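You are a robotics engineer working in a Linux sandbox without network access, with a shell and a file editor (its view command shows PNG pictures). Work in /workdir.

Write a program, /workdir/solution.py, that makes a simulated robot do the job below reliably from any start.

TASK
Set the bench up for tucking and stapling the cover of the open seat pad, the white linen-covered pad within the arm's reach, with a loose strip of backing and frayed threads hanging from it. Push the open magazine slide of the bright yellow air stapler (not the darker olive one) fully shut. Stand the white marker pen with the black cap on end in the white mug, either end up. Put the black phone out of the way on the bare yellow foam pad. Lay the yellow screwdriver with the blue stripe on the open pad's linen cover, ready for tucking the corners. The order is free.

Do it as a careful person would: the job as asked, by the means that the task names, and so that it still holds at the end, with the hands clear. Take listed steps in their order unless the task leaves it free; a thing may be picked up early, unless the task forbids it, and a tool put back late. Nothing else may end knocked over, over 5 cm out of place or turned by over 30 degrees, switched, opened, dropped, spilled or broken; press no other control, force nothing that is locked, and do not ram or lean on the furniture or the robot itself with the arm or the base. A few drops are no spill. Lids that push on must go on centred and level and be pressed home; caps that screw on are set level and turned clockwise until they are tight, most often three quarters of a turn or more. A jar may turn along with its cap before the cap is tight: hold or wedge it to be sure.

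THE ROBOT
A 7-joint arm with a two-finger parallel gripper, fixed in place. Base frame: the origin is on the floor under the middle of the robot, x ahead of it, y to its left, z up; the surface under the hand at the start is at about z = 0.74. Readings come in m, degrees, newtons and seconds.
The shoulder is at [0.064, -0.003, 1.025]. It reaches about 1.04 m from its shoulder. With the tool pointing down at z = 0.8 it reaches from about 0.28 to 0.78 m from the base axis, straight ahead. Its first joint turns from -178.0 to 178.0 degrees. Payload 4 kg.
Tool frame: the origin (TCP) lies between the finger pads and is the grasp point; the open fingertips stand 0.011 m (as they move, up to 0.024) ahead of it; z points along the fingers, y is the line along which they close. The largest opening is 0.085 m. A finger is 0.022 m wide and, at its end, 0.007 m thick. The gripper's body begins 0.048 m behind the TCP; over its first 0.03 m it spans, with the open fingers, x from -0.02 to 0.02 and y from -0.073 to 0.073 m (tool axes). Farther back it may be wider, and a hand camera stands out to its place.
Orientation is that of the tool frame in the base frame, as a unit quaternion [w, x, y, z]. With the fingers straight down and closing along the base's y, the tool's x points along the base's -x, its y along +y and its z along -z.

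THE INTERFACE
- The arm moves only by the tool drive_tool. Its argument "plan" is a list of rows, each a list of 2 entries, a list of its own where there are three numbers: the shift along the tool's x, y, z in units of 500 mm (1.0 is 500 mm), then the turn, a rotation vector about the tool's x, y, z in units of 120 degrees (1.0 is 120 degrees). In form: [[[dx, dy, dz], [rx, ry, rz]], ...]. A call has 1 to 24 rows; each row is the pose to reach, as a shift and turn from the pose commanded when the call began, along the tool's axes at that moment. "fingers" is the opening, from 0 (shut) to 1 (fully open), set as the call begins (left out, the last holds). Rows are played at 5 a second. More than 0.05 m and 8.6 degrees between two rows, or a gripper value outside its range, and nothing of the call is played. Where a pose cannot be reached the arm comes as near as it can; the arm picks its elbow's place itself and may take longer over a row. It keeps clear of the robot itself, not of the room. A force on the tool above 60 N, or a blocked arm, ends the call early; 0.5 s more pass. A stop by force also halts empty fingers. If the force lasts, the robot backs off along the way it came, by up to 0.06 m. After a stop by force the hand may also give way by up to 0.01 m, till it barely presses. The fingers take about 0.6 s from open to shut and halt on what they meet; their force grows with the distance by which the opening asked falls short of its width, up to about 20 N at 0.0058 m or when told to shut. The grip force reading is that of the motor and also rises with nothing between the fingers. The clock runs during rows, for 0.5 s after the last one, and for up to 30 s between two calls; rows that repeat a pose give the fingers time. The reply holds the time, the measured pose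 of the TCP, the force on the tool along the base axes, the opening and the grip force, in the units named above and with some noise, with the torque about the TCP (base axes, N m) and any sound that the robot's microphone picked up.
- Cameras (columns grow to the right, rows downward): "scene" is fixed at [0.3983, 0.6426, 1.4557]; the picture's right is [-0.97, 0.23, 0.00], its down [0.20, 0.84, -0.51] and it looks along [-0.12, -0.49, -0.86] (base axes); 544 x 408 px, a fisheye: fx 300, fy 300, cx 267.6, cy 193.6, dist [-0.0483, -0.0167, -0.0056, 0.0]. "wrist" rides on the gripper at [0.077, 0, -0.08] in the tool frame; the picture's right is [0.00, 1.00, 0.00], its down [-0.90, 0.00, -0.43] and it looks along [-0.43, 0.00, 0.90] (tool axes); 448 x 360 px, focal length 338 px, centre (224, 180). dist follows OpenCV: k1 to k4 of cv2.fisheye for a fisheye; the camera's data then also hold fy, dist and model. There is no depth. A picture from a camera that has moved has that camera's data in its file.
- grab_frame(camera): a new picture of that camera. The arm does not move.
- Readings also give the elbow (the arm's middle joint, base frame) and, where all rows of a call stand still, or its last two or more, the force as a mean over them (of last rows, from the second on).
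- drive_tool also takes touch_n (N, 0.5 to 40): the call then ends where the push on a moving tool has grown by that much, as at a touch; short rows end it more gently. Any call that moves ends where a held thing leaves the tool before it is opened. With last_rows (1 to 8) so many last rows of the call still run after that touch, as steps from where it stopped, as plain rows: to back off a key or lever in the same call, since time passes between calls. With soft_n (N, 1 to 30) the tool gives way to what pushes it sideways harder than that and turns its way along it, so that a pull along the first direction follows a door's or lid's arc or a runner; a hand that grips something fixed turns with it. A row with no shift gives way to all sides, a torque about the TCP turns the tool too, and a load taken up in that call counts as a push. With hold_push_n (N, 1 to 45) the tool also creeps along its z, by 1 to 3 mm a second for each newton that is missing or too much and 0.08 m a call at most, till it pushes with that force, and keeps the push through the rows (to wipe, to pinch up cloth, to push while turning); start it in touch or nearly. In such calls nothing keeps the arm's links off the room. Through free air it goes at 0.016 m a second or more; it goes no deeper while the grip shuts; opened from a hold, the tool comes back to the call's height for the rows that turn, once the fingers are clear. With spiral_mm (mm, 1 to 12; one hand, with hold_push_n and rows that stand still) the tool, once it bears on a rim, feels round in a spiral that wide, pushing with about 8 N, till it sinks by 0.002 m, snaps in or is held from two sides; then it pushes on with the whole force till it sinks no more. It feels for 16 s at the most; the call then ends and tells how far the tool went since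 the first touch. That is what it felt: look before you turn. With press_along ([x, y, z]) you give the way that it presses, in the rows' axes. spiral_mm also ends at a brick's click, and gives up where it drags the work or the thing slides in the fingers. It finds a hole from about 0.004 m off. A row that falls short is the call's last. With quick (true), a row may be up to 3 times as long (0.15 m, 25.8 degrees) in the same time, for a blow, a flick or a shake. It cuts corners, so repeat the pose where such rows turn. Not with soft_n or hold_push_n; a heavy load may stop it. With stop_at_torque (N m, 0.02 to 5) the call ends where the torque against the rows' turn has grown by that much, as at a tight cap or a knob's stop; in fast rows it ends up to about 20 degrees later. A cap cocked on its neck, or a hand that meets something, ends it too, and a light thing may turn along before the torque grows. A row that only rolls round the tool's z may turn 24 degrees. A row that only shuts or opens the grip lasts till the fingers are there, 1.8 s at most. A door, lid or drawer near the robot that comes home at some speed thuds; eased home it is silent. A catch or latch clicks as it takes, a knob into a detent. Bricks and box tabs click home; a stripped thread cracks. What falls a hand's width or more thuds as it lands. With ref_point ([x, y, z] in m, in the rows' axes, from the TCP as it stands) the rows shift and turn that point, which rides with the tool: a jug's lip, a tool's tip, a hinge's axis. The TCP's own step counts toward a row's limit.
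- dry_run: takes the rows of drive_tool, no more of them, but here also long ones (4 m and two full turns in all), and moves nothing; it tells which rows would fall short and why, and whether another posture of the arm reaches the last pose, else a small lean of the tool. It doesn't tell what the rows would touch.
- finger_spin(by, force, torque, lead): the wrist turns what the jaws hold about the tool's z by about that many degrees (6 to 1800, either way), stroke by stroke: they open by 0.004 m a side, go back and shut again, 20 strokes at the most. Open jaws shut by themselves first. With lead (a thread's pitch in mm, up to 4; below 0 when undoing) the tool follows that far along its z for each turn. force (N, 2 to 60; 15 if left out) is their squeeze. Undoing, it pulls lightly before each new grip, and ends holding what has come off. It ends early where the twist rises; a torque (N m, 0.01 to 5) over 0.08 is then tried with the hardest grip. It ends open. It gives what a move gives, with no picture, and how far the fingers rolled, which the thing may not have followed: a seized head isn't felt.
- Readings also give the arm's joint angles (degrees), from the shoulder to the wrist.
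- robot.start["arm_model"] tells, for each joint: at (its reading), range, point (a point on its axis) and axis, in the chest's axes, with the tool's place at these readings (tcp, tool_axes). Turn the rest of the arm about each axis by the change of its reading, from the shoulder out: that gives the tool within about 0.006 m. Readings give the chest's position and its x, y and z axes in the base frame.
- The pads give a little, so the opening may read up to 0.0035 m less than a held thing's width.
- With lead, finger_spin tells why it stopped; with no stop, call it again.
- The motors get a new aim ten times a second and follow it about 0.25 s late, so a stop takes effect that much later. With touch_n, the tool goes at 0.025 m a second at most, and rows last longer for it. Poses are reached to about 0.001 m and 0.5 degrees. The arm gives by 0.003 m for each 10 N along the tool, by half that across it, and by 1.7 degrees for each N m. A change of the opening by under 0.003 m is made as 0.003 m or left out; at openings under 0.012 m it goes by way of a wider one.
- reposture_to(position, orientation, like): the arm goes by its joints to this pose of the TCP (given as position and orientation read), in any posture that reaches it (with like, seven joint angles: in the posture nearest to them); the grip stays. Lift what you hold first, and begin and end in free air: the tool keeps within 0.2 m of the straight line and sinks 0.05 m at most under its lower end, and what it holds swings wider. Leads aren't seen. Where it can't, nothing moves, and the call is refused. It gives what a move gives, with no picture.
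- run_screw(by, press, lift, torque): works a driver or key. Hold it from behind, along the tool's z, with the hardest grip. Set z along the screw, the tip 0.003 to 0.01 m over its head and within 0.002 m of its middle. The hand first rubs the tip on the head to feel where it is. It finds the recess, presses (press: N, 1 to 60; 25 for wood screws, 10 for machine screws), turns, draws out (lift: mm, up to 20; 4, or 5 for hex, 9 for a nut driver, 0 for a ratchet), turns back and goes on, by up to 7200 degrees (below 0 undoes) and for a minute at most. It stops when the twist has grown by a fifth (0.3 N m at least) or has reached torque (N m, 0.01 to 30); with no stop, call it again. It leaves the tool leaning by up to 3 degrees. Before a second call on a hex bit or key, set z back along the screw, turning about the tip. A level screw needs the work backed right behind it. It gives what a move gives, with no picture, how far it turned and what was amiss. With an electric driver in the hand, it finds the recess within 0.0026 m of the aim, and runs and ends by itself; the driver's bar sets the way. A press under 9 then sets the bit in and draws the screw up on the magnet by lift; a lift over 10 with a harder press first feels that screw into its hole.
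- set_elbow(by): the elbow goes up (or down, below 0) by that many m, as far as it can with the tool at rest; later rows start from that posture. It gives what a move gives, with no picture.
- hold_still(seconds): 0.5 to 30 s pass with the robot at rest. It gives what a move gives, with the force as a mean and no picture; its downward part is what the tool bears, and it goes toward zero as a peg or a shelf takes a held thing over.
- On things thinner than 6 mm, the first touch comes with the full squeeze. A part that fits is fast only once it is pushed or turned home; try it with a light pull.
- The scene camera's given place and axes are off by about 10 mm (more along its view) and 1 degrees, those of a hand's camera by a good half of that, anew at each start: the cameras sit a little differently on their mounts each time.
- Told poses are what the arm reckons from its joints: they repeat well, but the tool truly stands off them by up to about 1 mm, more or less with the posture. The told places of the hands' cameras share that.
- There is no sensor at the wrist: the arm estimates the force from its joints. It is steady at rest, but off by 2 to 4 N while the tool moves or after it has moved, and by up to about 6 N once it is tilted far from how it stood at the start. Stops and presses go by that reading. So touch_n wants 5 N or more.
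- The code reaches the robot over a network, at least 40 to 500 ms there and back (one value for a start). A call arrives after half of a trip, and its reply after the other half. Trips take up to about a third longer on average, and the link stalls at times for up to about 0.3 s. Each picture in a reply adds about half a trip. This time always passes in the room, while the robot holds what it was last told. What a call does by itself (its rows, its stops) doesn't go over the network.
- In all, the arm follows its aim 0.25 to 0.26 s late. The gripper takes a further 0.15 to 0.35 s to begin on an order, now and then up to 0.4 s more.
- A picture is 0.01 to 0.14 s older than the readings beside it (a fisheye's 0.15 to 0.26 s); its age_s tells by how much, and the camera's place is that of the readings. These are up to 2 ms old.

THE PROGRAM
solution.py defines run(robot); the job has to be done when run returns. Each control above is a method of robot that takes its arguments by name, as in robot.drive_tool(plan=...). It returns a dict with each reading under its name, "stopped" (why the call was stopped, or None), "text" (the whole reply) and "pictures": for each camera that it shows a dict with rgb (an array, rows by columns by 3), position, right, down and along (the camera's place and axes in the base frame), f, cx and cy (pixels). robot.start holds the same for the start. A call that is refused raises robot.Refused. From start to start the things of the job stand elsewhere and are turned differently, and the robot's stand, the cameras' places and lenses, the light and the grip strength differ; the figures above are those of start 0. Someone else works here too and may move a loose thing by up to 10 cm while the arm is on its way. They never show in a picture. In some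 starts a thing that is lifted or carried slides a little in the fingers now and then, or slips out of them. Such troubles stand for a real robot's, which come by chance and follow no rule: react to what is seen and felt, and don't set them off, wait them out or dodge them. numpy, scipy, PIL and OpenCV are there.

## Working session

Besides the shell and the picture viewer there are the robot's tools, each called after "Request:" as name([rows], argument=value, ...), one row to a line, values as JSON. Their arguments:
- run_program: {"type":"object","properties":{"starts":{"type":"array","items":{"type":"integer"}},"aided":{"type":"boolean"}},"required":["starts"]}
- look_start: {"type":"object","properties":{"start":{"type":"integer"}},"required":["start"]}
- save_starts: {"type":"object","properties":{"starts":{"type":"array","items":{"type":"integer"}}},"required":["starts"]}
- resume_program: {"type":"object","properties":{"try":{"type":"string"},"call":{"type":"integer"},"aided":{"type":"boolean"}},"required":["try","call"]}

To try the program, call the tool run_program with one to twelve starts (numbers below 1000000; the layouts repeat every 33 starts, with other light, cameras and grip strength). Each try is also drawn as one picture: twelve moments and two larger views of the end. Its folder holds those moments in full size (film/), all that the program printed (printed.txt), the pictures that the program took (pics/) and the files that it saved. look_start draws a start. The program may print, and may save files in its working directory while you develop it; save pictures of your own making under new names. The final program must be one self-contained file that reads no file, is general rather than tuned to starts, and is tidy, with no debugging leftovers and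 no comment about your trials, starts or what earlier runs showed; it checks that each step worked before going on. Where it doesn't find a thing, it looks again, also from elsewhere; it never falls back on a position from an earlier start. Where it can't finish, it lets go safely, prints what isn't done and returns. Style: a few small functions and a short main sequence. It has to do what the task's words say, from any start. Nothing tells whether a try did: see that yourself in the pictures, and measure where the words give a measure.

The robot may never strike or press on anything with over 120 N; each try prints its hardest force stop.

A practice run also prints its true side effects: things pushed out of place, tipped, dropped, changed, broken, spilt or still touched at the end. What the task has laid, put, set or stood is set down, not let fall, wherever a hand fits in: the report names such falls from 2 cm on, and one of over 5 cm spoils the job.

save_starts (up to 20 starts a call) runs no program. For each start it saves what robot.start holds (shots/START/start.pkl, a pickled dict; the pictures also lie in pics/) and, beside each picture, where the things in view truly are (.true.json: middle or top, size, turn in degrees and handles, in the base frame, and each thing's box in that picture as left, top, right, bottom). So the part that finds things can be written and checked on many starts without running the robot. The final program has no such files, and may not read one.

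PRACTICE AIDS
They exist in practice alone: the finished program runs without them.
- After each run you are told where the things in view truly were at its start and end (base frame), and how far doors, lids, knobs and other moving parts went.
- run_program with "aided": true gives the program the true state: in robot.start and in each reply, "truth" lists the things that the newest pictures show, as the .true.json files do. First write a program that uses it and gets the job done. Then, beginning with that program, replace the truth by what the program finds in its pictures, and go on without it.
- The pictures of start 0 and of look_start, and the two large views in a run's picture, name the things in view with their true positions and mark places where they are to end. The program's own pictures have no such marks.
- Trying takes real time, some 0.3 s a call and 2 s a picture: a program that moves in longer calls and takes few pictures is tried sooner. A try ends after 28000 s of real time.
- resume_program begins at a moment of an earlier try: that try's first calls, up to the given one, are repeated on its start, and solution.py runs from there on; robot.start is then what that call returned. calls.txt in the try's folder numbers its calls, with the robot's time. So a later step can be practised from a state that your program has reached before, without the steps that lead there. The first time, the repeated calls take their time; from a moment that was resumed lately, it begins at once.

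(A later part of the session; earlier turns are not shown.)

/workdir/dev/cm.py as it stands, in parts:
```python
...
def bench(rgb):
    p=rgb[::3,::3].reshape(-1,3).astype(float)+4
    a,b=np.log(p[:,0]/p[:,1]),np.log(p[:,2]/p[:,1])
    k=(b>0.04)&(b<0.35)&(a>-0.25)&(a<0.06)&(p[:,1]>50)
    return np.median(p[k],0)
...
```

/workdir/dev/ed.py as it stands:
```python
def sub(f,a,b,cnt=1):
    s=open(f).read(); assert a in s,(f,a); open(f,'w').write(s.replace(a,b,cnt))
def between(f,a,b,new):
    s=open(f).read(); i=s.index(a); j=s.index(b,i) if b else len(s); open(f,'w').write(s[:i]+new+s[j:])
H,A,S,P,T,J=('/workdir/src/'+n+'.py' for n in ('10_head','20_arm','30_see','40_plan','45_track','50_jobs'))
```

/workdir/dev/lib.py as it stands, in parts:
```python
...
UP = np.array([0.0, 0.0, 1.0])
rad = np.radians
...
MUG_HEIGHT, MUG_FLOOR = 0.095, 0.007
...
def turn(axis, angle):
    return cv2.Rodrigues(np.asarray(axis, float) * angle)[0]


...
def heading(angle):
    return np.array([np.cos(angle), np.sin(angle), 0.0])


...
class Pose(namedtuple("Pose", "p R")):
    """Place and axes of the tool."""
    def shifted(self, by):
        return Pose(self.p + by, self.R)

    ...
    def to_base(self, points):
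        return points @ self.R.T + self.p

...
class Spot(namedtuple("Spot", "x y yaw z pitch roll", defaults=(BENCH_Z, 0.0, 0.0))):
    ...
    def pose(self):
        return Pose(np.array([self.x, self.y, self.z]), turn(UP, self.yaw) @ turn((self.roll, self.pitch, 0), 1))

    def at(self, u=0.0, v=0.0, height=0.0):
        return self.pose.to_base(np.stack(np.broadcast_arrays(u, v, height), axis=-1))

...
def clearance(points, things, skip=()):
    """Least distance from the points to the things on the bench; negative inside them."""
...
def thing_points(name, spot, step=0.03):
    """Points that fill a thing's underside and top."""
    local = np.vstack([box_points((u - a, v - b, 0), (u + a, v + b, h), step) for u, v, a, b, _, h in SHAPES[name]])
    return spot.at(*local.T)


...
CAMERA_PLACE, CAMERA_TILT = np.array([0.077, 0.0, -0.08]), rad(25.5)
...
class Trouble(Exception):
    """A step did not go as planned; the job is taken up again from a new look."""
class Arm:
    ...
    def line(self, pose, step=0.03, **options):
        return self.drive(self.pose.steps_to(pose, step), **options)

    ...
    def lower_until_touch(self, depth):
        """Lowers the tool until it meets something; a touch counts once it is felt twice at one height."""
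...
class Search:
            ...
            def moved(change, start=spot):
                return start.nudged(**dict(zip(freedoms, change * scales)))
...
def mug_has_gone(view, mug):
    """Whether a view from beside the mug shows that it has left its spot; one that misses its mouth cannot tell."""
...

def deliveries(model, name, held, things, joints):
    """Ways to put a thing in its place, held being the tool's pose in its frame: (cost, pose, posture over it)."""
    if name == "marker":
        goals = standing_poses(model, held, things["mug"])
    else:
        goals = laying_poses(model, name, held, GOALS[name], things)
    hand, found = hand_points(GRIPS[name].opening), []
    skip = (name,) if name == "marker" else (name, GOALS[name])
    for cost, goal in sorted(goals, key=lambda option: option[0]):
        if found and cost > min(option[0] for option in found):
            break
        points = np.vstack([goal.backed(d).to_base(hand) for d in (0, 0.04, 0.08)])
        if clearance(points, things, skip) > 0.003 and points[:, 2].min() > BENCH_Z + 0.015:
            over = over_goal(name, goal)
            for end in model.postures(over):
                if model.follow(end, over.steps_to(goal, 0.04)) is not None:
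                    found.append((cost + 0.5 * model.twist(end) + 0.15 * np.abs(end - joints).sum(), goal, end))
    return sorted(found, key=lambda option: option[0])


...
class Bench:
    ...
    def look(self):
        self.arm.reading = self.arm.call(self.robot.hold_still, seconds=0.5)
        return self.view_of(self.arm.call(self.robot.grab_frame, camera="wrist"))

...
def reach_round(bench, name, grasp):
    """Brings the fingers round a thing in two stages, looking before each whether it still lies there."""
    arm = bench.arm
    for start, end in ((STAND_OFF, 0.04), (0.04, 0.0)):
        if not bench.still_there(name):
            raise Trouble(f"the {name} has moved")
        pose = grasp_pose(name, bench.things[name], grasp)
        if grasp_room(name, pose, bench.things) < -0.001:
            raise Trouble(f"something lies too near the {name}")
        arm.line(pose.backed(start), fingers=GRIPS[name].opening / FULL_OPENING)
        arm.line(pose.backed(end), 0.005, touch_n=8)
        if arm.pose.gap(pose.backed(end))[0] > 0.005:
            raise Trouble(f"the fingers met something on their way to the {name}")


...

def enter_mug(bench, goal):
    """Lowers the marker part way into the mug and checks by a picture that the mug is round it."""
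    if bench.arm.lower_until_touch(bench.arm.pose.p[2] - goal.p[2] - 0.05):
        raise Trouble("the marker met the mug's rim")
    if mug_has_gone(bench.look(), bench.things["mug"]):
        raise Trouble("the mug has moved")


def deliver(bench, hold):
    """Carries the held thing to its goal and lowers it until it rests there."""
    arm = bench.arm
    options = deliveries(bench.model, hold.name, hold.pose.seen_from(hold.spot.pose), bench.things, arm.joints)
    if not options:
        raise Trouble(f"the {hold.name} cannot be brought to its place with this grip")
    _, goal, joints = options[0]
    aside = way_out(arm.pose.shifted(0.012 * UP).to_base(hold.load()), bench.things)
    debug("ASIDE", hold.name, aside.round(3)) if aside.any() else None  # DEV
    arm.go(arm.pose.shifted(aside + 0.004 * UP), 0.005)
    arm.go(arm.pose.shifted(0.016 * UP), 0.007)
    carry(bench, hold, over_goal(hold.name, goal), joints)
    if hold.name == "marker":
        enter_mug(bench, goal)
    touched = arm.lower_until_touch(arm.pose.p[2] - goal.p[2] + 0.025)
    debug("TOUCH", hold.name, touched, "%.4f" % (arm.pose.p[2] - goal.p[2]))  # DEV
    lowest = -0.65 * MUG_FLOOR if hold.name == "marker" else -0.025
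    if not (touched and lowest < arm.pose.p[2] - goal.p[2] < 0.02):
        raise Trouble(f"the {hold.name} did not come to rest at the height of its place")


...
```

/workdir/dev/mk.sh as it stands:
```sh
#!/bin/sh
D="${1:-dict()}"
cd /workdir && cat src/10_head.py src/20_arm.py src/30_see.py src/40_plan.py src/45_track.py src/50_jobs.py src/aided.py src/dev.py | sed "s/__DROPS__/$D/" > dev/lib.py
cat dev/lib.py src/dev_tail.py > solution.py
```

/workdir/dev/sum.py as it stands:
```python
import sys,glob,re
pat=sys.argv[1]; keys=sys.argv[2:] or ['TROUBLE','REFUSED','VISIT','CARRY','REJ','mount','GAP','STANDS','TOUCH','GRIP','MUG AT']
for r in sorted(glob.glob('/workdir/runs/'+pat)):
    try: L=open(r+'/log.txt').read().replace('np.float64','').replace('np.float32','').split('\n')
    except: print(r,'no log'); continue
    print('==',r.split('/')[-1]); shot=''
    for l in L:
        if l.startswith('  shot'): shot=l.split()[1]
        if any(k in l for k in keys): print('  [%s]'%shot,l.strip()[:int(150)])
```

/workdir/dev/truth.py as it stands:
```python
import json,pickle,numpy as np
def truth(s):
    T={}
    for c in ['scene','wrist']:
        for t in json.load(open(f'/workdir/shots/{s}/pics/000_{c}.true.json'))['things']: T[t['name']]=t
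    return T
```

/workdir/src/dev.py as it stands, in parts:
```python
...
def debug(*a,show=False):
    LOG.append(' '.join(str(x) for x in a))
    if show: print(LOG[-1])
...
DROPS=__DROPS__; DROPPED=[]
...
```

```bash
cd /workdir; python3 dev/sum.py '026_*' TROUBLE 'TRUE MOVE' 'GRIP m' LEANING 'MUG AT' 'plan phone' 'TOUCH m'| cut -c1-170; grep -n -B16 "did not close" runs/026_start34/log.txt | cut -c1-200
```

```text
== 026_start12
  [20] TRUE MOVE screwdriver [ 0.788  0.154 -0.279  0.74   0.     0.   ] [0.501 0.558 0.524 0.796 0.    0.   ]
  [23] plan phone [array([0.88, 0.  , 0.  ]), array([35.,  0.]), array([ -22.,   64.,    0.,   45.,    8.,  104., -167.]), array([ 0.922, -0.092,  0.814]), a
  [26] TRUE MOVE phone [ 0.45  -0.212  2.985  0.74   0.     0.   ] [ 0.921 -0.092 -0.175  0.795  0.     0.   ]
  [31] GRIP marker 0.0168
  [32] TRUE MOVE marker [ 0.48  -0.45  -1.536  0.74   0.     0.   ] [ 0.603 -0.329 -2.601  0.797  0.     0.   ]
  [32] MUG AT 0.9999906329066031 0.0015558078823426542
  [32] TOUCH marker True 0.0001
== 026_start34
  [20] TRUE MOVE screwdriver [0.675 0.137 2.915 0.74  0.    0.   ] [ 0.527  0.468 -1.396  0.796  0.     0.   ]
  [23] plan phone None inf
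  [23] plan phone [array([1.125, 0.   , 1.   ]), array([45.,  0.]), array([   3.,   45.,    0.,  104., -116.,  -52.,   42.]), array([ 0.992, -0.052,  0.814])
  [23] TROUBLE phone there was no room to grip the phone
  [24] TRUE MOVE phone [ 0.518 -0.27   1.658  0.74   0.     0.   ] [ 0.546 -0.272  1.658  0.74   0.     0.   ]
  [25] plan phone [array([1.125, 0.   , 1.   ]), array([45.,  0.]), array([   3.,   45.,    0.,  103., -117.,  -52.,   42.]), array([ 0.991, -0.051,  0.814])
  [28] TRUE MOVE phone [ 0.546 -0.272  1.658  0.74   0.     0.   ] [ 0.991 -0.051  3.142  0.794  0.     0.   ]
  [33] GRIP marker 0.0
  [33] TROUBLE marker the fingers did not close on the marker
  [34] TRUE MOVE marker [ 0.62  -0.478  0.925  0.74   0.     0.   ] [ 0.607 -0.561  0.75   0.739  0.     0.   ]
  [37] GRIP marker 0.0157
  [38] TRUE MOVE marker [ 0.607 -0.561  0.75   0.739  0.     0.   ] [ 0.673 -0.327  2.566  0.795  0.     0.   ]
  [38] TOUCH marker True 0.0015
== 026_start44
  [20] TRUE MOVE screwdriver [ 0.632  0.386 -0.785  0.74   0.     0.   ] [ 0.179  0.585 -1.047  0.797  0.     0.   ]
  [23] plan phone [array([1.25, 0.  , 1.  ]), array([50.,  0.]), array([  35.,   50.,    0.,   99., -105.,  -51.,   41.]), array([0.842, 0.52 , 0.814]), arra
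  [25] TROUBLE phone the thing slipped out of the fingers
  [26] TRUE MOVE phone [0.692 0.059 2.391 0.74  0.    0.   ] [0.858 0.467 3.491 0.794 0.    0.   ]
  [30] LEANING phone q 0.84 flat 0.85 z 0.793 [-0.5  2.6] [ 1.9  0.7 -2.5] 1
  [30] plan phone [array([1.393, 0.   , 1.   ]), array([50.,  0.]), array([ 35.,  56.,  -0.,  68.,  59.,  13., -68.]), array([0.852, 0.51 , 0.814]), array([3
  [33] TRUE MOVE phone [0.858 0.467 3.491 0.794 0.    0.   ] [0.853 0.511 3.665 0.794 0.    0.   ]
  [38] GRIP marker 0.0168
  [39] TRUE MOVE marker [ 0.769 -0.105  0.524  0.74   0.     0.   ] [ 0.797  0.171 -0.541  0.795  0.     0.   ]
  [39] MUG AT 0.9996011538118248 0.0003393760688037335
  [39] TOUCH marker True 0.0012
== 026_start67
  [20] TRUE MOVE screwdriver [0.676 0.137 2.915 0.74  0.    0.   ] [ 0.529  0.464 -1.396  0.796  0.     0.   ]
  [23] plan phone [array([1., 0., 1.]), array([40.,  0.]), array([  -0.,   39.,    0.,  110., -117.,  -46.,   45.]), array([ 0.977, -0.053,  0.814]), array([
  [25] TRUE MOVE phone [ 0.518 -0.27   1.658  0.74   0.     0.   ] [ 0.548 -0.332  1.693  0.74   0.     0.   ]
  [25] TROUBLE phone the phone has moved
  [27] plan phone [array([1.25, 0.  , 1.  ]), array([50.,  0.]), array([  -1.,   47.,    0.,  106., -103.,  -51.,   34.]), array([ 1.001, -0.055,  0.814]), a
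  [30] TRUE MOVE phone [ 0.548 -0.332  1.693  0.74   0.     0.   ] [ 1.002 -0.055  3.142  0.794  0.     0.   ]
  [35] GRIP marker 0.0204
  [36] TRUE MOVE marker [ 0.62  -0.478  0.908  0.74   0.     0.   ] [ 0.673 -0.327  1.571  0.798  0.     0.   ]
  [36] TOUCH marker True -0.0012
204-   t=362.6 [0.6336, -0.435, 0.877] F [-0.1, 1.2, 0.6] w 0.0851 [-37, 62, 2, 36, -2, 76, -90]   
205-  shot 32 still_there/reach_round
206-    sight marker q 0.80 seen 0.50 ok [ 0.62  -0.479  0.913  0.74   0.     0.   ] err -0.9 -0.1 -0.7
207-    rivals [0.83 0.8 ]
208-   t=367.0 [0.6335, -0.4353, 0.8772] F [-0.3, 1.3, 0.8] w 0.0384 [-37, 62, 2, 36, -2, 75, -90]   
209-   t=370.7 [0.6403, -0.4402, 0.8075] F [0.0, 1.3, 1.6] w 0.0381 [-37, 66, 0, 38, 0, 68, -90]   
210-  shot 33 still_there/reach_round
211-    sight marker q 0.75 seen 0.50 ok [ 0.62  -0.479  0.908  0.74   0.     0.   ] err -0.9 -0.3 -1.0
212-    rivals [0.76]
213-   t=374.4 [0.6408, -0.4409, 0.8078] F [0.0, 0.8, 1.3] w 0.0381 [-37, 67, 1, 38, 0, 69, -91]   
214-   t=376.6 [0.6441, -0.4437, 0.7678] F [0.2, 0.5, 1.3] w 0.0384 [-37, 70, 1, 37, -1, 66, -91]   
215-   t=378.8 [0.6442, -0.4437, 0.768] F [0.3, 0.6, 0.8] w 0.0 [-37, 70, 1, 37, -1, 66, -91]   
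216-GRIP marker 0.0
217-   t=381.1 [0.6442, -0.4437, 0.768] F [0.3, 0.6, 0.9] w 0.0445 [-37, 70, 1, 37, -1, 66, -91]   
218-   t=382.7 [0.6419, -0.4411, 0.7978] F [-0.7, 0.0, -0.4] w 0.0445 [-37, 67, 1, 38, -1, 68, -91]   
219-   t=384.1 [0.6337, -0.4358, 0.877] F [0.6, 0.9, 0.4] w 0.0445 [-37, 62, 2, 36, -1, 76, -90]   
220:TROUBLE marker the fingers did not close on the marker
```

```bash
cd /workdir; python3 - <<'EOF'
import sys; sys.path.insert(0,'dev')
from ed import *
sub(J,'''    arm = bench.arm
    options = deliveries(''','''    arm = bench.arm
    debug_shift(bench, hold)  # DEV
    options = deliveries(''')
open('src/dev.py','a').write('''
def debug_shift(bench,hold):
    """Test rig: makes the believed place of the mug wrong, as if it had been moved."""
    if hold.name!='marker' or DROPPED.count('shift')>=DROPS.get('shift',0): return
    DROPPED.append('shift'); rng=np.random.default_rng(int(bench.robot.start['pictures']['wrist']['rgb'].sum())+len(DROPPED))
    m=bench.things['mug']
    for _ in range(30):
        d=rng.uniform(0.04,0.1)*heading(rng.uniform(0,6.3)); f=m._replace(x=m.x+d[0],y=m.y+d[1])
        if clearance(thing_points('mug',f),bench.things,('mug',))>0.005: break
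    bench.things['mug']=f; debug('TEST SHIFT',d.round(3),show=True)
''')
EOF
sh dev/mk.sh "dict(shift=2)"
```

```text
(no output)
```

Request:
run_program(starts=[67,31,39,53], aided=true)

```text
start 67: the program ran to its end; ended at 1767 s after 907 calls; force stops 0; side effects: none; picture: runs/027_start67/film.png
truly, at the start (base frame, m): yellow air stapler magazine slide middle [0.538, -0.068, 0.762], slid to 0.08 (shut 0.0, open 0.11); mobile phone middle [0.518, -0.27, 0.745], turned 5.0 degrees; foam of the bare seat pad top [1.08, -0.15, 0.796], turned -94.0 degrees; marker pen middle [0.62, -0.478, 0.749], turned 52.0 degrees; mug middle [0.688, -0.336, 0.787], turned -28.0 degrees; blue-striped screwdriver middle [0.676, 0.137, 0.755], turned 167.0 degrees; linen cover middle [0.617, 0.499, 0.778], its own corners [[0.29, 0.614, 0.743], [0.478, 0.223, 0.751], [0.898, 0.367, 0.742], [0.767, 0.769, 0.742]], 83% lying open; yellow air stapler hose coupler middle [0.519, 0.01, 0.762], turned -90.0 degrees; backing strip middle [0.388, 0.424, 0.718], its own corners [[0.307, 0.59, 0.681], [0.42, 0.242, 0.681], [0.468, 0.257, 0.753], [0.355, 0.606, 0.753]], 60% lying open; yellow air stapler middle [0.645, -0.009, 0.762], turned -90.0 degrees
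truly, at the end (base frame, m): yellow air stapler magazine slide middle [0.618, -0.068, 0.762], slid to 0.0001 (shut 0.0, open 0.11); mobile phone middle [0.993, -0.051, 0.801], turned 90.0 degrees; foam of the bare seat pad top [1.08, -0.15, 0.796], turned -94.0 degrees; marker pen middle [0.667, -0.248, 0.807], turned 64.0 degrees; mug middle [0.688, -0.336, 0.787], turned -28.0 degrees; blue-striped screwdriver middle [0.529, 0.465, 0.812], turned -80.0 degrees; linen cover middle [0.617, 0.499, 0.778], its own corners [[0.288, 0.615, 0.747], [0.478, 0.223, 0.75], [0.898, 0.367, 0.742], [0.767, 0.769, 0.742]], 83% lying open
truly, parts that move: yellow air stapler magazine slide slides from 0 (shut) to 110 (open) mm: 80 at the start, 0.1 to 80 on the way, 0.1 at the end; yellow air stapler trigger turns from 0 (shut) to 14 (open) degrees: -0 at the start, -0 to -0 on the way, -0 at the end; olive air stapler magazine slide slides from 0 (shut) to 110 (open) mm: 0 at the start, 0 to 0 on the way, 0 at the end
DRAG phone [ 0.518 -0.271  1.678  0.74   0.     0.   ] [ 0.548 -0.271  1.678  0.74   0.     0.   ]
While trying to put the phone on the foam pad: there was no room to grip the phone.
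TEST SHIFT [-0.033 -0.092  0.   ]
While trying to stand the marker in the mug: the marker did not come to rest at the height of its place.
TEST SHIFT [-0.006  0.079  0.   ]
While trying to stand the marker in the mug: the marker was not found.
While trying to stand the marker in the mug: the marker was not found.
While trying to stand the marker in the mug: the marker was not found.
While trying to stand the marker in the mug: the marker was not found.
While trying to stand the marker in the mug: the marker was not found.
While trying to stand the marker in the mug: the marker was not found.
While trying to stand the marker in the mug: the marker was not found.
While trying to stand the marker in the mug: the marker was not found.
While trying to stand the marker in the mug: the marker was not found.
While trying to stand the marker in the mug: the marker was not found.
Done: shut the stapler's magazine.
Done: lay the screwdriver on the linen pad.
Done: put the phone on the foam pad.
Not done: stand the marker in the mug (the marker was not found).

start 31: the program ran to its end; ended at 828 s after 363 calls; force stops 0; side effects: none; picture: runs/027_start31/film.png
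truly, at the start (base frame, m): yellow air stapler magazine slide middle [0.322, 0.297, 0.762], slid to 0.08 (shut 0.0, open 0.11); mobile phone middle [0.43, 0.214, 0.745], turned 147.0 degrees; foam of the bare seat pad top [0.764, 0.622, 0.796], turned -49.0 degrees; marker pen middle [0.596, 0.001, 0.749], turned -135.0 degrees; mug middle [0.654, 0.211, 0.787], turned 126.0 degrees; blue-striped screwdriver middle [0.341, 0.625, 0.755], turned 48.0 degrees; linen cover middle [-0.022, 0.754, 0.778], its own corners [[-0.335, 0.604, 0.743], [0.074, 0.461, 0.751], [0.269, 0.859, 0.742], [-0.108, 1.051, 0.742]], 83% lying open; yellow air stapler hose coupler middle [0.254, 0.339, 0.762], turned -45.0 degrees; yellow air stapler trigger middle [0.391, 0.419, 0.762], turned to -0.0 degrees (shut 0.0, open 14.0); yellow air stapler middle [0.356, 0.414, 0.762], turned -45.0 degrees; loose thread middle [0.525, 0.418, 0.741]
truly, at the end (base frame, m): yellow air stapler magazine slide middle [0.379, 0.353, 0.762], slid to -0.0 (shut 0.0, open 0.11); mobile phone middle [0.723, 0.579, 0.802], turned -51.0 degrees; foam of the bare seat pad top [0.764, 0.622, 0.796], turned -49.0 degrees; marker pen middle [0.665, 0.193, 0.814], turned 75.0 degrees; mug middle [0.654, 0.211, 0.787], turned 126.0 degrees; blue-striped screwdriver middle [0.092, 0.714, 0.811], turned 60.0 degrees; linen cover middle [-0.022, 0.754, 0.778], its own corners [[-0.337, 0.603, 0.747], [0.074, 0.461, 0.751], [0.269, 0.859, 0.742], [-0.108, 1.051, 0.742]], 83% lying open
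truly, parts that move: yellow air stapler magazine slide slides from 0 (shut) to 110 (open) mm: 80 at the start, -0 to 80 on the way, -0 at the end; yellow air stapler trigger turns from 0 (shut) to 14 (open) degrees: -0 at the start, -0 to -0 on the way, -0 at the end
TEST SHIFT [-0.014  0.064  0.   ]
While trying to stand the marker in the mug: the mug has moved.
TEST SHIFT [ 0.001 -0.096  0.   ]
While trying to stand the marker in the mug: the mug has moved.
Done: shut the stapler's magazine.
Done: lay the screwdriver on the linen pad.
Done: put the phone on the foam pad.
Done: stand the marker in the mug.

start 39: the program ran to its end; ended at 779 s after 350 calls; force stops 0; side effects: none; picture: runs/027_start39/film.png
truly, at the start (base frame, m): yellow air stapler magazine slide middle [0.488, -0.118, 0.762], slid to 0.08 (shut 0.0, open 0.11); mobile phone middle [0.489, -0.276, 0.745], turned -11.0 degrees; foam of the bare seat pad top [1.03, -0.2, 0.796], turned -94.0 degrees; marker pen middle [0.478, -0.544, 0.749], turned 178.0 degrees; mug middle [0.637, -0.582, 0.787], turned -66.0 degrees; blue-striped screwdriver middle [0.904, 0.108, 0.755], turned 0.0 degrees; linen cover middle [0.567, 0.449, 0.778], its own corners [[0.24, 0.564, 0.743], [0.428, 0.173, 0.751], [0.848, 0.317, 0.742], [0.717, 0.719, 0.742]], 83% lying open; yellow air stapler hose coupler middle [0.469, -0.04, 0.762], turned -90.0 degrees; yellow air stapler middle [0.594, -0.059, 0.762], turned -90.0 degrees; yellow air stapler trigger middle [0.623, -0.08, 0.762], turned to -0.0 degrees (shut 0.0, open 14.0)
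truly, at the end (base frame, m): yellow air stapler magazine slide middle [0.568, -0.118, 0.762], slid to -0.0 (shut 0.0, open 0.11); mobile phone middle [0.962, -0.09, 0.801], turned -90.0 degrees; foam of the bare seat pad top [1.03, -0.2, 0.796], turned -94.0 degrees; marker pen middle [0.629, -0.563, 0.814], turned -74.0 degrees; mug middle [0.637, -0.583, 0.787], turned -66.0 degrees; blue-striped screwdriver middle [0.586, 0.434, 0.813], turned 40.0 degrees; linen cover middle [0.567, 0.449, 0.778], its own corners [[0.238, 0.565, 0.747], [0.428, 0.173, 0.751], [0.848, 0.317, 0.742], [0.717, 0.719, 0.742]], 83% lying open
truly, parts that move: yellow air stapler magazine slide slides from 0 (shut) to 110 (open) mm: 80 at the start, -0 to 80 on the way, -0 at the end; yellow air stapler trigger turns from 0 (shut) to 14 (open) degrees: -0 at the start, -0 to -0 on the way, -0 at the end
TEST SHIFT [-0.001 -0.066  0.   ]
While trying to stand the marker in the mug: the mug has moved.
TEST SHIFT [ 0.014 -0.05   0.   ]
While trying to stand the marker in the mug: the marker met the mug's rim.
Done: shut the stapler's magazine.
Done: lay the screwdriver on the linen pad.
Done: put the phone on the foam pad.
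Done: stand the marker in the mug.

start 53: the program ran to its end; ended at 873 s after 393 calls; force stops 0; side effects: none; picture: runs/027_start53/film.png
truly, at the start (base frame, m): yellow air stapler magazine slide middle [0.464, 0.155, 0.762], slid to 0.08 (shut 0.0, open 0.11); mobile phone middle [0.583, 0.028, 0.745], turned -24.0 degrees; foam of the bare seat pad top [0.905, 0.481, 0.796], turned -49.0 degrees; marker pen middle [0.689, -0.074, 0.749], turned -13.0 degrees; mug middle [0.926, -0.046, 0.787], turned 40.0 degrees; blue-striped screwdriver middle [0.331, 0.33, 0.755], turned -136.0 degrees; linen cover middle [0.119, 0.612, 0.778], its own corners [[-0.194, 0.463, 0.743], [0.216, 0.319, 0.751], [0.411, 0.718, 0.742], [0.034, 0.91, 0.742]], 83% lying open; yellow air stapler hose coupler middle [0.395, 0.197, 0.762], turned -45.0 degrees; yellow air stapler trigger middle [0.532, 0.278, 0.762], turned to -0.0 degrees (shut 0.0, open 14.0); yellow air stapler middle [0.497, 0.273, 0.762], turned -45.0 degrees; loose thread middle [0.666, 0.276, 0.741]
truly, at the end (base frame, m): yellow air stapler magazine slide middle [0.52, 0.212, 0.762], slid to -0.0 (shut 0.0, open 0.11); mobile phone middle [0.78, 0.513, 0.801], turned -50.0 degrees; foam of the bare seat pad top [0.905, 0.481, 0.796], turned -49.0 degrees; marker pen middle [0.913, -0.055, 0.814], turned -16.0 degrees; mug middle [0.926, -0.046, 0.787], turned 40.0 degrees; blue-striped screwdriver middle [0.183, 0.584, 0.813], turned -110.0 degrees; linen cover middle [0.119, 0.612, 0.778], its own corners [[-0.196, 0.462, 0.747], [0.216, 0.319, 0.751], [0.411, 0.718, 0.742], [0.034, 0.91, 0.742]], 83% lying open
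truly, parts that move: yellow air stapler magazine slide slides from 0 (shut) to 110 (open) mm: 80 at the start, 0 to 80 on the way, -0 at the end; yellow air stapler trigger turns from 0 (shut) to 14 (open) degrees: -0 at the start, -0 to -0 on the way, -0 at the end; olive air stapler magazine slide slides from 0 (shut) to 110 (open) mm: 0 at the start, 0 to 0 on the way, 0 at the end; olive air stapler trigger turns from 0 (shut) to 14 (open) degrees: -0 at the start, -0 to -0 on the way, -0 at the end
TEST SHIFT [ 0.086 -0.049  0.   ]
While trying to stand the marker in the mug: the mug has moved.
TEST SHIFT [ 0.092 -0.032  0.   ]
While trying to stand the marker in the mug: the mug has moved.
Done: shut the stapler's magazine.
Done: lay the screwdriver on the linen pad.
Done: put the phone on the foam pad.
Done: stand the marker in the mug.
```

```bash
cd /workdir; python3 dev/sum.py '027_*' 'TEST' 'MUG AT' 'TOUCH m' 'plan marker' 'GRIP m' 'TRUE MOVE mu' 'sight marker' LEANING | grep -v REJ | cut -c1-150 | head -70; grep -n -A22 "TEST SHIFT" runs/027_start67/log.txt | cut -c1-170
```

```text
== 027_start31
  [6] sight marker q 0.63 seen 1.00 ok [ 5.940e-01 -3.000e-03  3.932e+00  7.400e-01  0.000e+00  0.000e+00] err 4.4 1.8 0.3
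  [12] sight marker q 0.69 seen 1.00 ok [ 5.990e-01 -1.000e-03  3.932e+00  7.400e-01  0.000e+00  0.000e+00] err -0.7 3.4 0.3
  [29] sight marker q 0.82 seen 1.00 ok [0.598 0.    3.921 0.74  0.    0.   ] err -1.0 2.2 -0.4
  [29] plan marker [array([0.2  , 0.043, 1.   ]), array([40.,  0.]), array([-36.,  35.,   0., 118., 112., -43., -41.]), array([0.647, 0.197, 0.867]), 
  [30] sight marker q 0.64 seen 1.00 ok [5.970e-01 1.000e-03 3.925e+00 7.400e-01 0.000e+00 0.000e+00] err -1.0 0.7 -0.1
  [31] sight marker q 0.68 seen 0.97 ok [5.980e-01 1.000e-03 3.926e+00 7.400e-01 0.000e+00 0.000e+00] err -1.0 1.5 -0.1
  [31] GRIP marker 0.02
  [31] TEST SHIFT [-0.014  0.064  0.   ]
  [32] MUG AT 0.503074804457875 0.06476954803863098
  [37] sight marker q 0.81 seen 1.00 ok [ 6.010e-01 -1.000e-03 -2.351e+00  7.400e-01  0.000e+00  0.000e+00] err -1.4 2.3 0.3
  [40] LEANING marker q 0.68 flat 0.68 z 0.741 [1.3 0. ] [ 2.1 -0.2  1.4] 0
  [40] plan marker [array([0.2  , 0.043, 1.   ]), array([30.,  0.]), array([-28.,  31.,   0., 113., -50.,  38., 114.]), array([0.659, 0.178, 0.865]), 
  [41] sight marker q 0.62 seen 0.70 ok [ 0.6   -0.    -2.354  0.74   0.     0.   ] err -1.2 1.8 0.1
  [42] sight marker q 0.69 seen 0.63 ok [ 0.6   -0.    -2.354  0.74   0.     0.   ] err -1.2 1.6 0.1
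  [42] GRIP marker 0.0204
  [42] TEST SHIFT [ 0.001 -0.096  0.   ]
  [43] MUG AT 0.5895530201243748 0.023992804352417567
  [48] sight marker q 0.82 seen 1.00 ok [ 0.601 -0.    -2.347  0.74   0.     0.   ] err -1.2 1.9 -0.5
  [51] LEANING marker q 0.68 flat 0.68 z 0.741 [1.1 0. ] [ 1.2 -0.5  1.2] 0
  [51] plan marker [array([0.2  , 0.043, 1.   ]), array([30.,  0.]), array([-28.,  31.,   0., 112., -50.,  39., 114.]), array([0.659, 0.178, 0.865]), 
  [52] sight marker q 0.63 seen 0.69 ok [ 0.601 -0.    -2.341  0.74   0.     0.   ] err -1.2 1.4 -0.1
  [53] sight marker q 0.69 seen 0.64 ok [ 0.601 -0.    -2.341  0.74   0.     0.   ] err -1.2 1.4 -0.1
  [53] GRIP marker 0.0204
  [54] MUG AT 0.9884458282805327 0.0017367916234914563
  [54] TOUCH marker True -0.0010
== 027_start39
  [6] sight marker q 0.57 seen 1.00 ok [ 0.469 -0.549  3.127  0.74   0.     0.   ] err 8.8 5.7 1.2
  [12] sight marker q 0.62 seen 1.00 ok [ 0.479 -0.542  3.111  0.74   0.     0.   ] err -0.7 -2.2 0.2
  [28] sight marker q 0.50 seen 0.95 ok [ 0.511 -0.545 -0.007  0.74   0.     0.   ] err -33.0 -0.6 -178.4
  [29] sight marker q 0.82 seen 1.00 ok [ 0.477 -0.544  3.111  0.74   0.     0.   ] err 0.8 0.3 0.2
  [29] plan marker [array([0.2  , 0.043, 1.   ]), array([30.,  0.]), array([-74.,  46.,  -0.,  80., -38.,  51.,  96.]), array([ 0.626, -0.545,  0.865]
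  [30] sight marker q 0.78 seen 0.57 ok [ 0.477 -0.544  3.118  0.74   0.     0.   ] err 0.8 0.0 0.7
  [31] sight marker q 0.82 seen 0.50 ok [ 0.477 -0.544  3.117  0.74   0.     0.   ] err 0.8 0.4 0.6
  [31] GRIP marker 0.0201
  [31] TEST SHIFT [-0.001 -0.066  0.   ]
  [32] MUG AT 0.363920366627333 0.010915452207356275
  [37] sight marker q 0.81 seen 1.00 ok [ 0.477 -0.546  3.116  0.74   0.     0.   ] err 0.6 -0.4 -0.4
  [40] LEANING marker q 0.66 flat 0.67 z 0.742 [2.7 0. ] [-0.1  0.2  2. ] 0
  [40] plan marker [array([0.2  , 0.043, 1.   ]), array([30.,  0.]), array([-74.,  47.,  -0.,  79., -38.,  51.,  96.]), array([ 0.626, -0.545,  0.865]
  [41] sight marker q 0.71 seen 0.62 ok [ 0.478 -0.546  3.122  0.74   0.     0.   ] err 0.3 -0.4 -0.1
  [42] sight marker q 0.83 seen 0.50 ok [ 0.478 -0.546  3.116  0.74   0.     0.   ] err 0.3 -0.3 -0.4
  [42] GRIP marker 0.0205
  [42] TEST SHIFT [ 0.014 -0.05   0.   ]
  [47] sight marker q 0.82 seen 1.00 ok [ 0.477 -0.546  3.113  0.74   0.     0.   ] err 0.5 0.1 -0.6
  [50] LEANING marker q 0.67 flat 0.68 z 0.742 [2. 0.] [-0.5 -0.1  2. ] 0
  [50] plan marker [array([0.2  , 0.043, 1.   ]), array([30.,  0.]), array([-74.,  47.,  -0.,  79., -38.,  51.,  95.]), array([ 0.626, -0.545,  0.865]
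  [51] sight marker q 0.71 seen 0.62 ok [ 0.478 -0.546  3.12   0.74   0.     0.   ] err 0.3 0.1 -0.2
  [52] sight marker q 0.83 seen 0.50 ok [ 0.478 -0.546  3.115  0.74   0.     0.   ] err 0.3 0.4 -0.5
  [52] GRIP marker 0.0201
  [53] MUG AT 0.9992034816349301 0.0010762321409115636
  [53] TOUCH marker True 0.0009
== 027_start53
  [6] sight marker q 0.67 seen 1.00 ok [ 0.694 -0.076  6.032  0.74   0.     0.   ] err 5.2 -0.4 -1.4
  [7] sight marker q 0.87 seen 0.83 ok [ 0.692 -0.07   6.049  0.74   0.     0.   ] err 1.6 4.4 -0.4
  [13] sight marker q 0.49 seen 0.91 ok [ 0.656 -0.063  2.916  0.74   0.     0.   ] err -34.6 3.0 -180.0
  [18] sight marker q 0.79 seen 0.93 ok [ 0.692 -0.075  6.031  0.74   0.     0.   ] err 3.2 0.2 -1.5
  [29] sight marker q 0.50 seen 0.90 ok [ 0.656 -0.064  2.903  0.74   0.     0.   ] err -34.6 2.5 179.3
  [35] sight marker q 0.85 seen 1.00 ok [ 0.689 -0.071  6.029  0.74   0.     0.   ] err -0.7 2.9 -1.5
  [35] plan marker [array([ 0.2  , -0.043,  0.   ]), array([30.,  0.]), array([ -1.,  29.,  -0., 117.,  57.,   8., -69.]), array([ 0.894, -0.062,  0.8
  [36] sight marker q 0.82 seen 0.94 ok [ 0.689 -0.072  6.032  0.74   0.     0.   ] err -0.8 1.6 -1.4
  [37] sight marker q 0.85 seen 0.91 ok [ 0.689 -0.072  6.029  0.74   0.     0.   ] err -0.8 1.6 -1.6
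  [37] GRIP marker 0.0168
  [37] TEST SHIFT [ 0.086 -0.049  0.   ]
  [38] MUG AT 0.21973495274742852 0.4385043546149078
  [43] sight marker q 0.85 seen 1.00 ok [ 0.688 -0.071 -0.265  0.74   0.     0.   ] err -1.1 2.4 -1.2
  [46] LEANING marker q 0.75 flat 0.75 z 0.742 [-0.2  0. ] [0.7 2.  2.2] 0
  [46] plan marker [array([ 0.2  , -0.043,  0.   ]), array([30.,  0.]), array([ -2.,  29.,  -0., 117.,  56.,   8., -67.]), array([ 0.894, -0.062,  0.8
  [47] sight marker q 0.82 seen 0.93 ok [ 0.689 -0.073 -0.263  0.74   0.     0.   ] err -0.3 1.2 -1.1
  [48] sight marker q 0.87 seen 0.91 ok [ 0.689 -0.073 -0.266  0.74   0.     0.   ] err -0.3 1.0 -1.3
244:TEST SHIFT [-0.033 -0.092  0.   ]
245-ASIDE marker [-0.011 -0.019  0.   ]
246-   t=411.9 [0.6331, -0.4625, 0.7722] F [0.3, 0.6, -0.2] w 0.0204 [-39, 70, 1, 36, -1, 67, -89]   
247-   t=413.1 [0.6331, -0.4623, 0.7888] F [-0.7, 1.5, 0.0] w 0.0204 [-39, 69, 1, 35, -1, 68, -89]   
248-dry every row is in reach
249-   t=417.9 [0.6143, -0.3633, 0.9511] F [0.9, 0.3, 0.2] w 0.0204 [-52, 60, -13, 35, -22, 90, -88]   
250-   t=422.5 [0.6328, -0.3707, 0.9743] F [1.3, -0.3, -0.6] w 0.0204 [-73, 67, -34, 60, -48, 70, -68]   
251-   t=424.9 [0.6218, -0.4275, 0.963] F [1.2, -1.0, -0.7] w 0.0204 [-81, 76, -42, 66, -59, 64, -51]   
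252-   t=428.2 [0.6216, -0.4275, 0.9074] F [1.1, -0.2, -0.4] w 0.0204 [-80, 82, -41, 63, -57, 64, -48]   
253-  shot 40 enter_mug/deliver
254-  TRUE MOVE marker [ 0.62  -0.478  0.908  0.74   0.     0.   ] [ 0.639 -0.42   2.164  0.798  0.     0.   ]
255-   t=433.5 [0.6217, -0.4272, 0.8499] F [0.7, 0.1, 0.5] w 0.0204 [-79, 88, -40, 59, -56, 66, -45] NOT ARRIVED 0.0174 0.4 stopped in row 18: the force on the tool chang
256-   t=434.4 [0.622, -0.4277, 0.8553] F [0.9, -0.4, -0.6] w 0.0204 [-80, 87, -40, 60, -57, 64, -45]   
257-   t=435.9 [0.6224, -0.4279, 0.85] F [1.6, -0.6, 1.4] w 0.0204 [-79, 87, -40, 60, -57, 65, -45] NOT ARRIVED 0.0175 0.4 stopped in row 4: the force on the tool changed
258-TOUCH marker True -0.0075
259-dry every row is in reach
260-   t=440.5 [0.6335, -0.36, 0.9725] F [1.6, 0.3, 0.4] w 0.0204 [-66, 62, -27, 54, -40, 74, -75]   
261-   t=445.1 [0.6239, -0.3898, 0.9362] F [0.9, 0.8, 0.5] w 0.0204 [-47, 62, -9, 29, -15, 90, -88]   
262-   t=448.7 [0.6442, -0.4434, 0.8086] F [0.3, 0.2, 0.3] w 0.0204 [-36, 68, 3, 35, -3, 70, -90]   
263-   t=451.7 [0.6437, -0.443, 0.7681] F [0.3, 0.8, 0.4] w 0.0204 [-37, 70, 1, 38, -1, 66, -90] NOT ARRIVED 0.0281 0.4 stopped in row 13: the force on the tool changed b
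264-   t=452.7 [0.6441, -0.4426, 0.7735] F [0.2, 0.8, -0.9] w 0.0204 [-37, 70, 1, 37, -1, 66, -91]   
265-   t=454.1 [0.6442, -0.4426, 0.7681] F [0.2, 0.7, 0.1] w 0.0204 [-37, 70, 2, 37, -1, 66, -91] NOT ARRIVED 0.0281 0.2 stopped in row 4: the force on the tool changed b
266-   t=456.5 [0.6442, -0.4427, 0.7681] F [0.3, 0.5, -0.1] w 0.044 [-37, 70, 1, 37, -1, 66, -91]   
--
320:TEST SHIFT [-0.006  0.079  0.   ]
321-   t=579.1 [0.6451, -0.4424, 0.7723] F [0.1, 0.9, -0.3] w 0.0204 [-36, 70, 2, 37, -2, 66, -91]   
322-   t=580.3 [0.6455, -0.4422, 0.7889] F [0.2, 0.9, -0.1] w 0.0204 [-36, 69, 2, 36, -2, 68, -91]   
323-dry every row is in reach
324-   t=585.1 [0.6307, -0.3029, 0.9522] F [1.1, -0.4, 0.1] w 0.0204 [-46, 62, -15, 31, -20, 97, -91]   
325-   t=589.6 [0.6551, -0.2501, 0.9747] F [1.3, -0.2, -0.3] w 0.0204 [-62, 73, -35, 52, -45, 85, -68]   
326-   t=591.2 [0.6556, -0.2636, 0.9639] F [1.7, -0.6, -0.5] w 0.0204 [-65, 78, -38, 53, -49, 84, -60]   
327-   t=594.6 [0.6559, -0.2629, 0.9077] F [0.8, 1.0, 0.8] w 0.0204 [-64, 84, -38, 50, -47, 84, -58]   
328-  shot 51 enter_mug/deliver
329-  TRUE MOVE marker [ 0.62  -0.477  0.908  0.74   0.     0.   ] [ 0.668 -0.248  3.089  0.796  0.     0.   ]
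330-   t=599.6 [0.6562, -0.2631, 0.8536] F [0.7, -1.6, 0.2] w 0.0204 [-63, 90, -37, 46, -46, 85, -55] NOT ARRIVED 0.0211 0.3 stopped in row 17: the force on the tool chan
331-   t=600.6 [0.6545, -0.2636, 0.8595] F [0.7, -1.7, -0.8] w 0.0204 [-63, 89, -37, 46, -46, 85, -55]   
332-   t=602.0 [0.655, -0.2641, 0.8539] F [-0.1, -1.9, 1.8] w 0.0204 [-63, 90, -37, 46, -46, 85, -54] NOT ARRIVED 0.0214 0.5 stopped in row 4: the force on the tool chang
333-TOUCH marker True -0.0036
334-   t=604.0 [0.6552, -0.2635, 0.854] F [0.9, -0.7, 1.1] w 0.044 [-63, 90, -37, 46, -46, 85, -55]   
335-   t=605.1 [0.6371, -0.2871, 0.8529] F [1.5, -1.3, -0.5] w 0.044 [-65, 91, -36, 43, -46, 89, -56]   
336-   t=606.3 [0.5879, -0.3518, 0.8524] F [0.5, -1.5, -0.3] w 0.044 [-68, 94, -35, 30, -44, 100, -61]   
337-   t=608.3 [0.5988, -0.377, 1.0516] F [0.2, -1.0, -0.9] w 0.044 [-67, 74, -36, 28, -43, 101, -62]   
338-   t=610.8 [0.5993, -0.3772, 1.0521] F [0.5, -1.2, -0.8] w 0.0852 [-67, 74, -36, 28, -43, 101, -62]   
339-   t=614.7 [0.5996, -0.2202, 1.0149] F [0.6, 0.3, 0.6] w 0.0852 [-23, 22, 0, 90, 0, 42, 0]   
340-  shot 52 look_at/locate
341-    sight mug q 0.96 seen 1.00 ok [ 0.673 -0.328  5.787  0.74   0.     0.   ] err 0.8 0.0 -0.4
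342-   t=624.2 [0.637, -0.1572, 1.0058] F [-0.5, 0.9, 0.3] w 0.0852 [14, 44, -1, 97, -94, -76, 27]   
```

```bash
cd /workdir; python3 - <<'EOF'
import sys; sys.path.insert(0,'dev')
from ed import *
sub(P,'def deliveries(','''def peering_pose(pose, mug):
    """The pose leaned about the mug's mouth, as far as the marker in it allows, until the camera sees into it."""
    mouth = mug.at(height=MUG_HEIGHT)
    sight = pose.to_base(CAMERA_PLACE) - mouth
    lean = np.clip(rad(20) - np.arcsin(sight[2] / np.linalg.norm(sight)), 0, rad(25))
    R = turn(np.cross(sight, UP) / np.hypot(*sight[:2]), lean)
    return Pose(mouth + R @ (pose.p - mouth), R @ pose.R)


def deliveries(''')
between(J,'def enter_mug(','def deliver(','''def enter_mug(bench, goal):
    """Lowers the marker part way into the mug and checks by a picture that the mug is round it."""
    arm, mug, inside = bench.arm, bench.things["mug"], goal.shifted(0.05 * UP)
    if arm.lower_until_touch(arm.pose.p[2] - inside.p[2]):
        raise Trouble("the marker met the mug's rim")
    arm.line(peering_pose(inside, mug), 0.01)
    view = bench.look()
    arm.line(inside, 0.01)
    if mug_has_gone(view, mug):
        raise Trouble("the mug has moved")


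''')
EOF
sh dev/mk.sh "dict(shift=2)"; cat dev/planall.py | head -30
```

```text
import sys,time; sys.path.insert(0,'/workdir/dev')
from lib import *
from truth import truth
for s in range(33):
    d=pickle.load(open(f'/workdir/shots/{s}/start.pkl','rb')); m=Kinematics(d); th=from_truth(truth(s).values())
    t=time.time(); out=[]
    for g in (0.10,0.125):
        p=plan_push(m,th,g); out.append(bool(p))
    for n in GOALS:
        p=plan_move(m,n,th); out.append(p and '%s %.1f %.3f %d t%d l%d'%(n[:2],p.grasp.cost,p.grasp.place,p.grasp.flip,round(np.degrees(p.grasp.tilt)),round(np.degrees(p.grasp.lean)))); th.pop(n)
    print(s,out,'%.1fs'%(time.time()-t))
```

Request:
run_program(starts=[67,1], aided=true)

```text
start 67: the program ran to its end; ended at 760 s after 353 calls; force stops 0; side effects: none; picture: runs/028_start67/film.png
truly, at the start (base frame, m): yellow air stapler magazine slide middle [0.538, -0.068, 0.762], slid to 0.08 (shut 0.0, open 0.11); mobile phone middle [0.518, -0.27, 0.745], turned 5.0 degrees; foam of the bare seat pad top [1.08, -0.15, 0.796], turned -94.0 degrees; marker pen middle [0.62, -0.478, 0.749], turned 52.0 degrees; mug middle [0.688, -0.336, 0.787], turned -28.0 degrees; blue-striped screwdriver middle [0.676, 0.137, 0.755], turned 167.0 degrees; linen cover middle [0.617, 0.499, 0.778], its own corners [[0.29, 0.614, 0.743], [0.478, 0.223, 0.751], [0.898, 0.367, 0.742], [0.767, 0.769, 0.742]], 83% lying open; yellow air stapler hose coupler middle [0.519, 0.01, 0.762], turned -90.0 degrees; backing strip middle [0.388, 0.424, 0.718], its own corners [[0.307, 0.59, 0.681], [0.42, 0.242, 0.681], [0.468, 0.257, 0.753], [0.355, 0.606, 0.753]], 60% lying open; yellow air stapler middle [0.645, -0.009, 0.762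], turned -90.0 degrees
truly, at the end (base frame, m): yellow air stapler magazine slide middle [0.618, -0.068, 0.762], slid to -0.0 (shut 0.0, open 0.11); mobile phone middle [0.978, -0.062, 0.801], turned 90.0 degrees; foam of the bare seat pad top [1.08, -0.15, 0.796], turned -94.0 degrees; marker pen middle [0.672, -0.328, 0.814], turned 45.0 degrees; mug middle [0.688, -0.336, 0.787], turned -28.0 degrees; blue-striped screwdriver middle [0.529, 0.464, 0.812], turned -80.0 degrees; linen cover middle [0.617, 0.499, 0.778], its own corners [[0.288, 0.615, 0.747], [0.478, 0.223, 0.751], [0.898, 0.367, 0.742], [0.767, 0.769, 0.742]], 83% lying open
truly, parts that move: yellow air stapler magazine slide slides from 0 (shut) to 110 (open) mm: 80 at the start, -0 to 80 on the way, -0 at the end; yellow air stapler trigger turns from 0 (shut) to 14 (open) degrees: -0 at the start, -0 to -0 on the way, -0 at the end; olive air stapler magazine slide slides from 0 (shut) to 110 (open) mm: 0 at the start, 0 to 0 on the way, 0 at the end
TEST SHIFT [0.022 0.034 0.   ]
While trying to stand the marker in the mug: the marker met the mug's rim.
TEST SHIFT [-0.003 -0.04   0.   ]
While trying to stand the marker in the mug: the marker met the mug's rim.
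Done: shut the stapler's magazine.
Done: lay the screwdriver on the linen pad.
Done: put the phone on the foam pad.
Done: stand the marker in the mug.

start 1: the program ran to its end; ended at 858 s after 397 calls; force stops 0; side effects: none; picture: runs/028_start1/film.png
truly, at the start (base frame, m): yellow air stapler magazine slide middle [0.538, -0.068, 0.762], slid to 0.08 (shut 0.0, open 0.11); mobile phone middle [0.518, -0.27, 0.745], turned 5.0 degrees; foam of the bare seat pad top [1.08, -0.15, 0.796], turned -94.0 degrees; marker pen middle [0.62, -0.478, 0.749], turned 53.0 degrees; mug middle [0.688, -0.336, 0.787], turned -28.0 degrees; blue-striped screwdriver middle [0.675, 0.137, 0.755], turned 167.0 degrees; linen cover middle [0.617, 0.499, 0.778], its own corners [[0.29, 0.614, 0.743], [0.478, 0.223, 0.751], [0.898, 0.367, 0.742], [0.767, 0.77, 0.742]], 83% lying open; yellow air stapler hose coupler middle [0.519, 0.01, 0.762], turned -90.0 degrees; yellow air stapler trigger middle [0.673, -0.03, 0.762], turned to -0.0 degrees (shut 0.0, open 14.0); yellow air stapler middle [0.645, -0.008, 0.762], turned -90.0 degrees
truly, at the end (base frame, m): yellow air stapler magazine slide middle [0.618, -0.068, 0.762], slid to 0.0001 (shut 0.0, open 0.11); mobile phone middle [1.013, -0.052, 0.801], turned 90.0 degrees; foam of the bare seat pad top [1.08, -0.15, 0.796], turned -94.0 degrees; marker pen middle [0.674, -0.326, 0.814], turned 92.0 degrees; mug middle [0.688, -0.336, 0.787], turned -28.0 degrees; blue-striped screwdriver middle [0.534, 0.471, 0.812], turned 120.0 degrees; linen cover middle [0.617, 0.499, 0.778], its own corners [[0.288, 0.615, 0.747], [0.478, 0.223, 0.75], [0.898, 0.367, 0.742], [0.767, 0.77, 0.742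]], 83% lying open
truly, parts that move: yellow air stapler magazine slide slides from 0 (shut) to 110 (open) mm: 80 at the start, 0.1 to 80 on the way, 0.1 at the end; yellow air stapler trigger turns from 0 (shut) to 14 (open) degrees: -0 at the start, -0 to -0 on the way, -0 at the end; olive air stapler magazine slide slides from 0 (shut) to 110 (open) mm: 0 at the start, 0 to 0 on the way, 0 at the end
While trying to put the phone on the foam pad: the phone has moved.
While trying to put the phone on the foam pad: the thing slipped out of the fingers.
TEST SHIFT [ 0.051 -0.029  0.   ]
While trying to stand the marker in the mug: the thing slipped out of the fingers.
TEST SHIFT [-0.039 -0.012  0.   ]
While trying to stand the marker in the mug: the marker met the mug's rim.
Done: shut the stapler's magazine.
Done: lay the screwdriver on the linen pad.
Done: put the phone on the foam pad.
Done: stand the marker in the mug.
```

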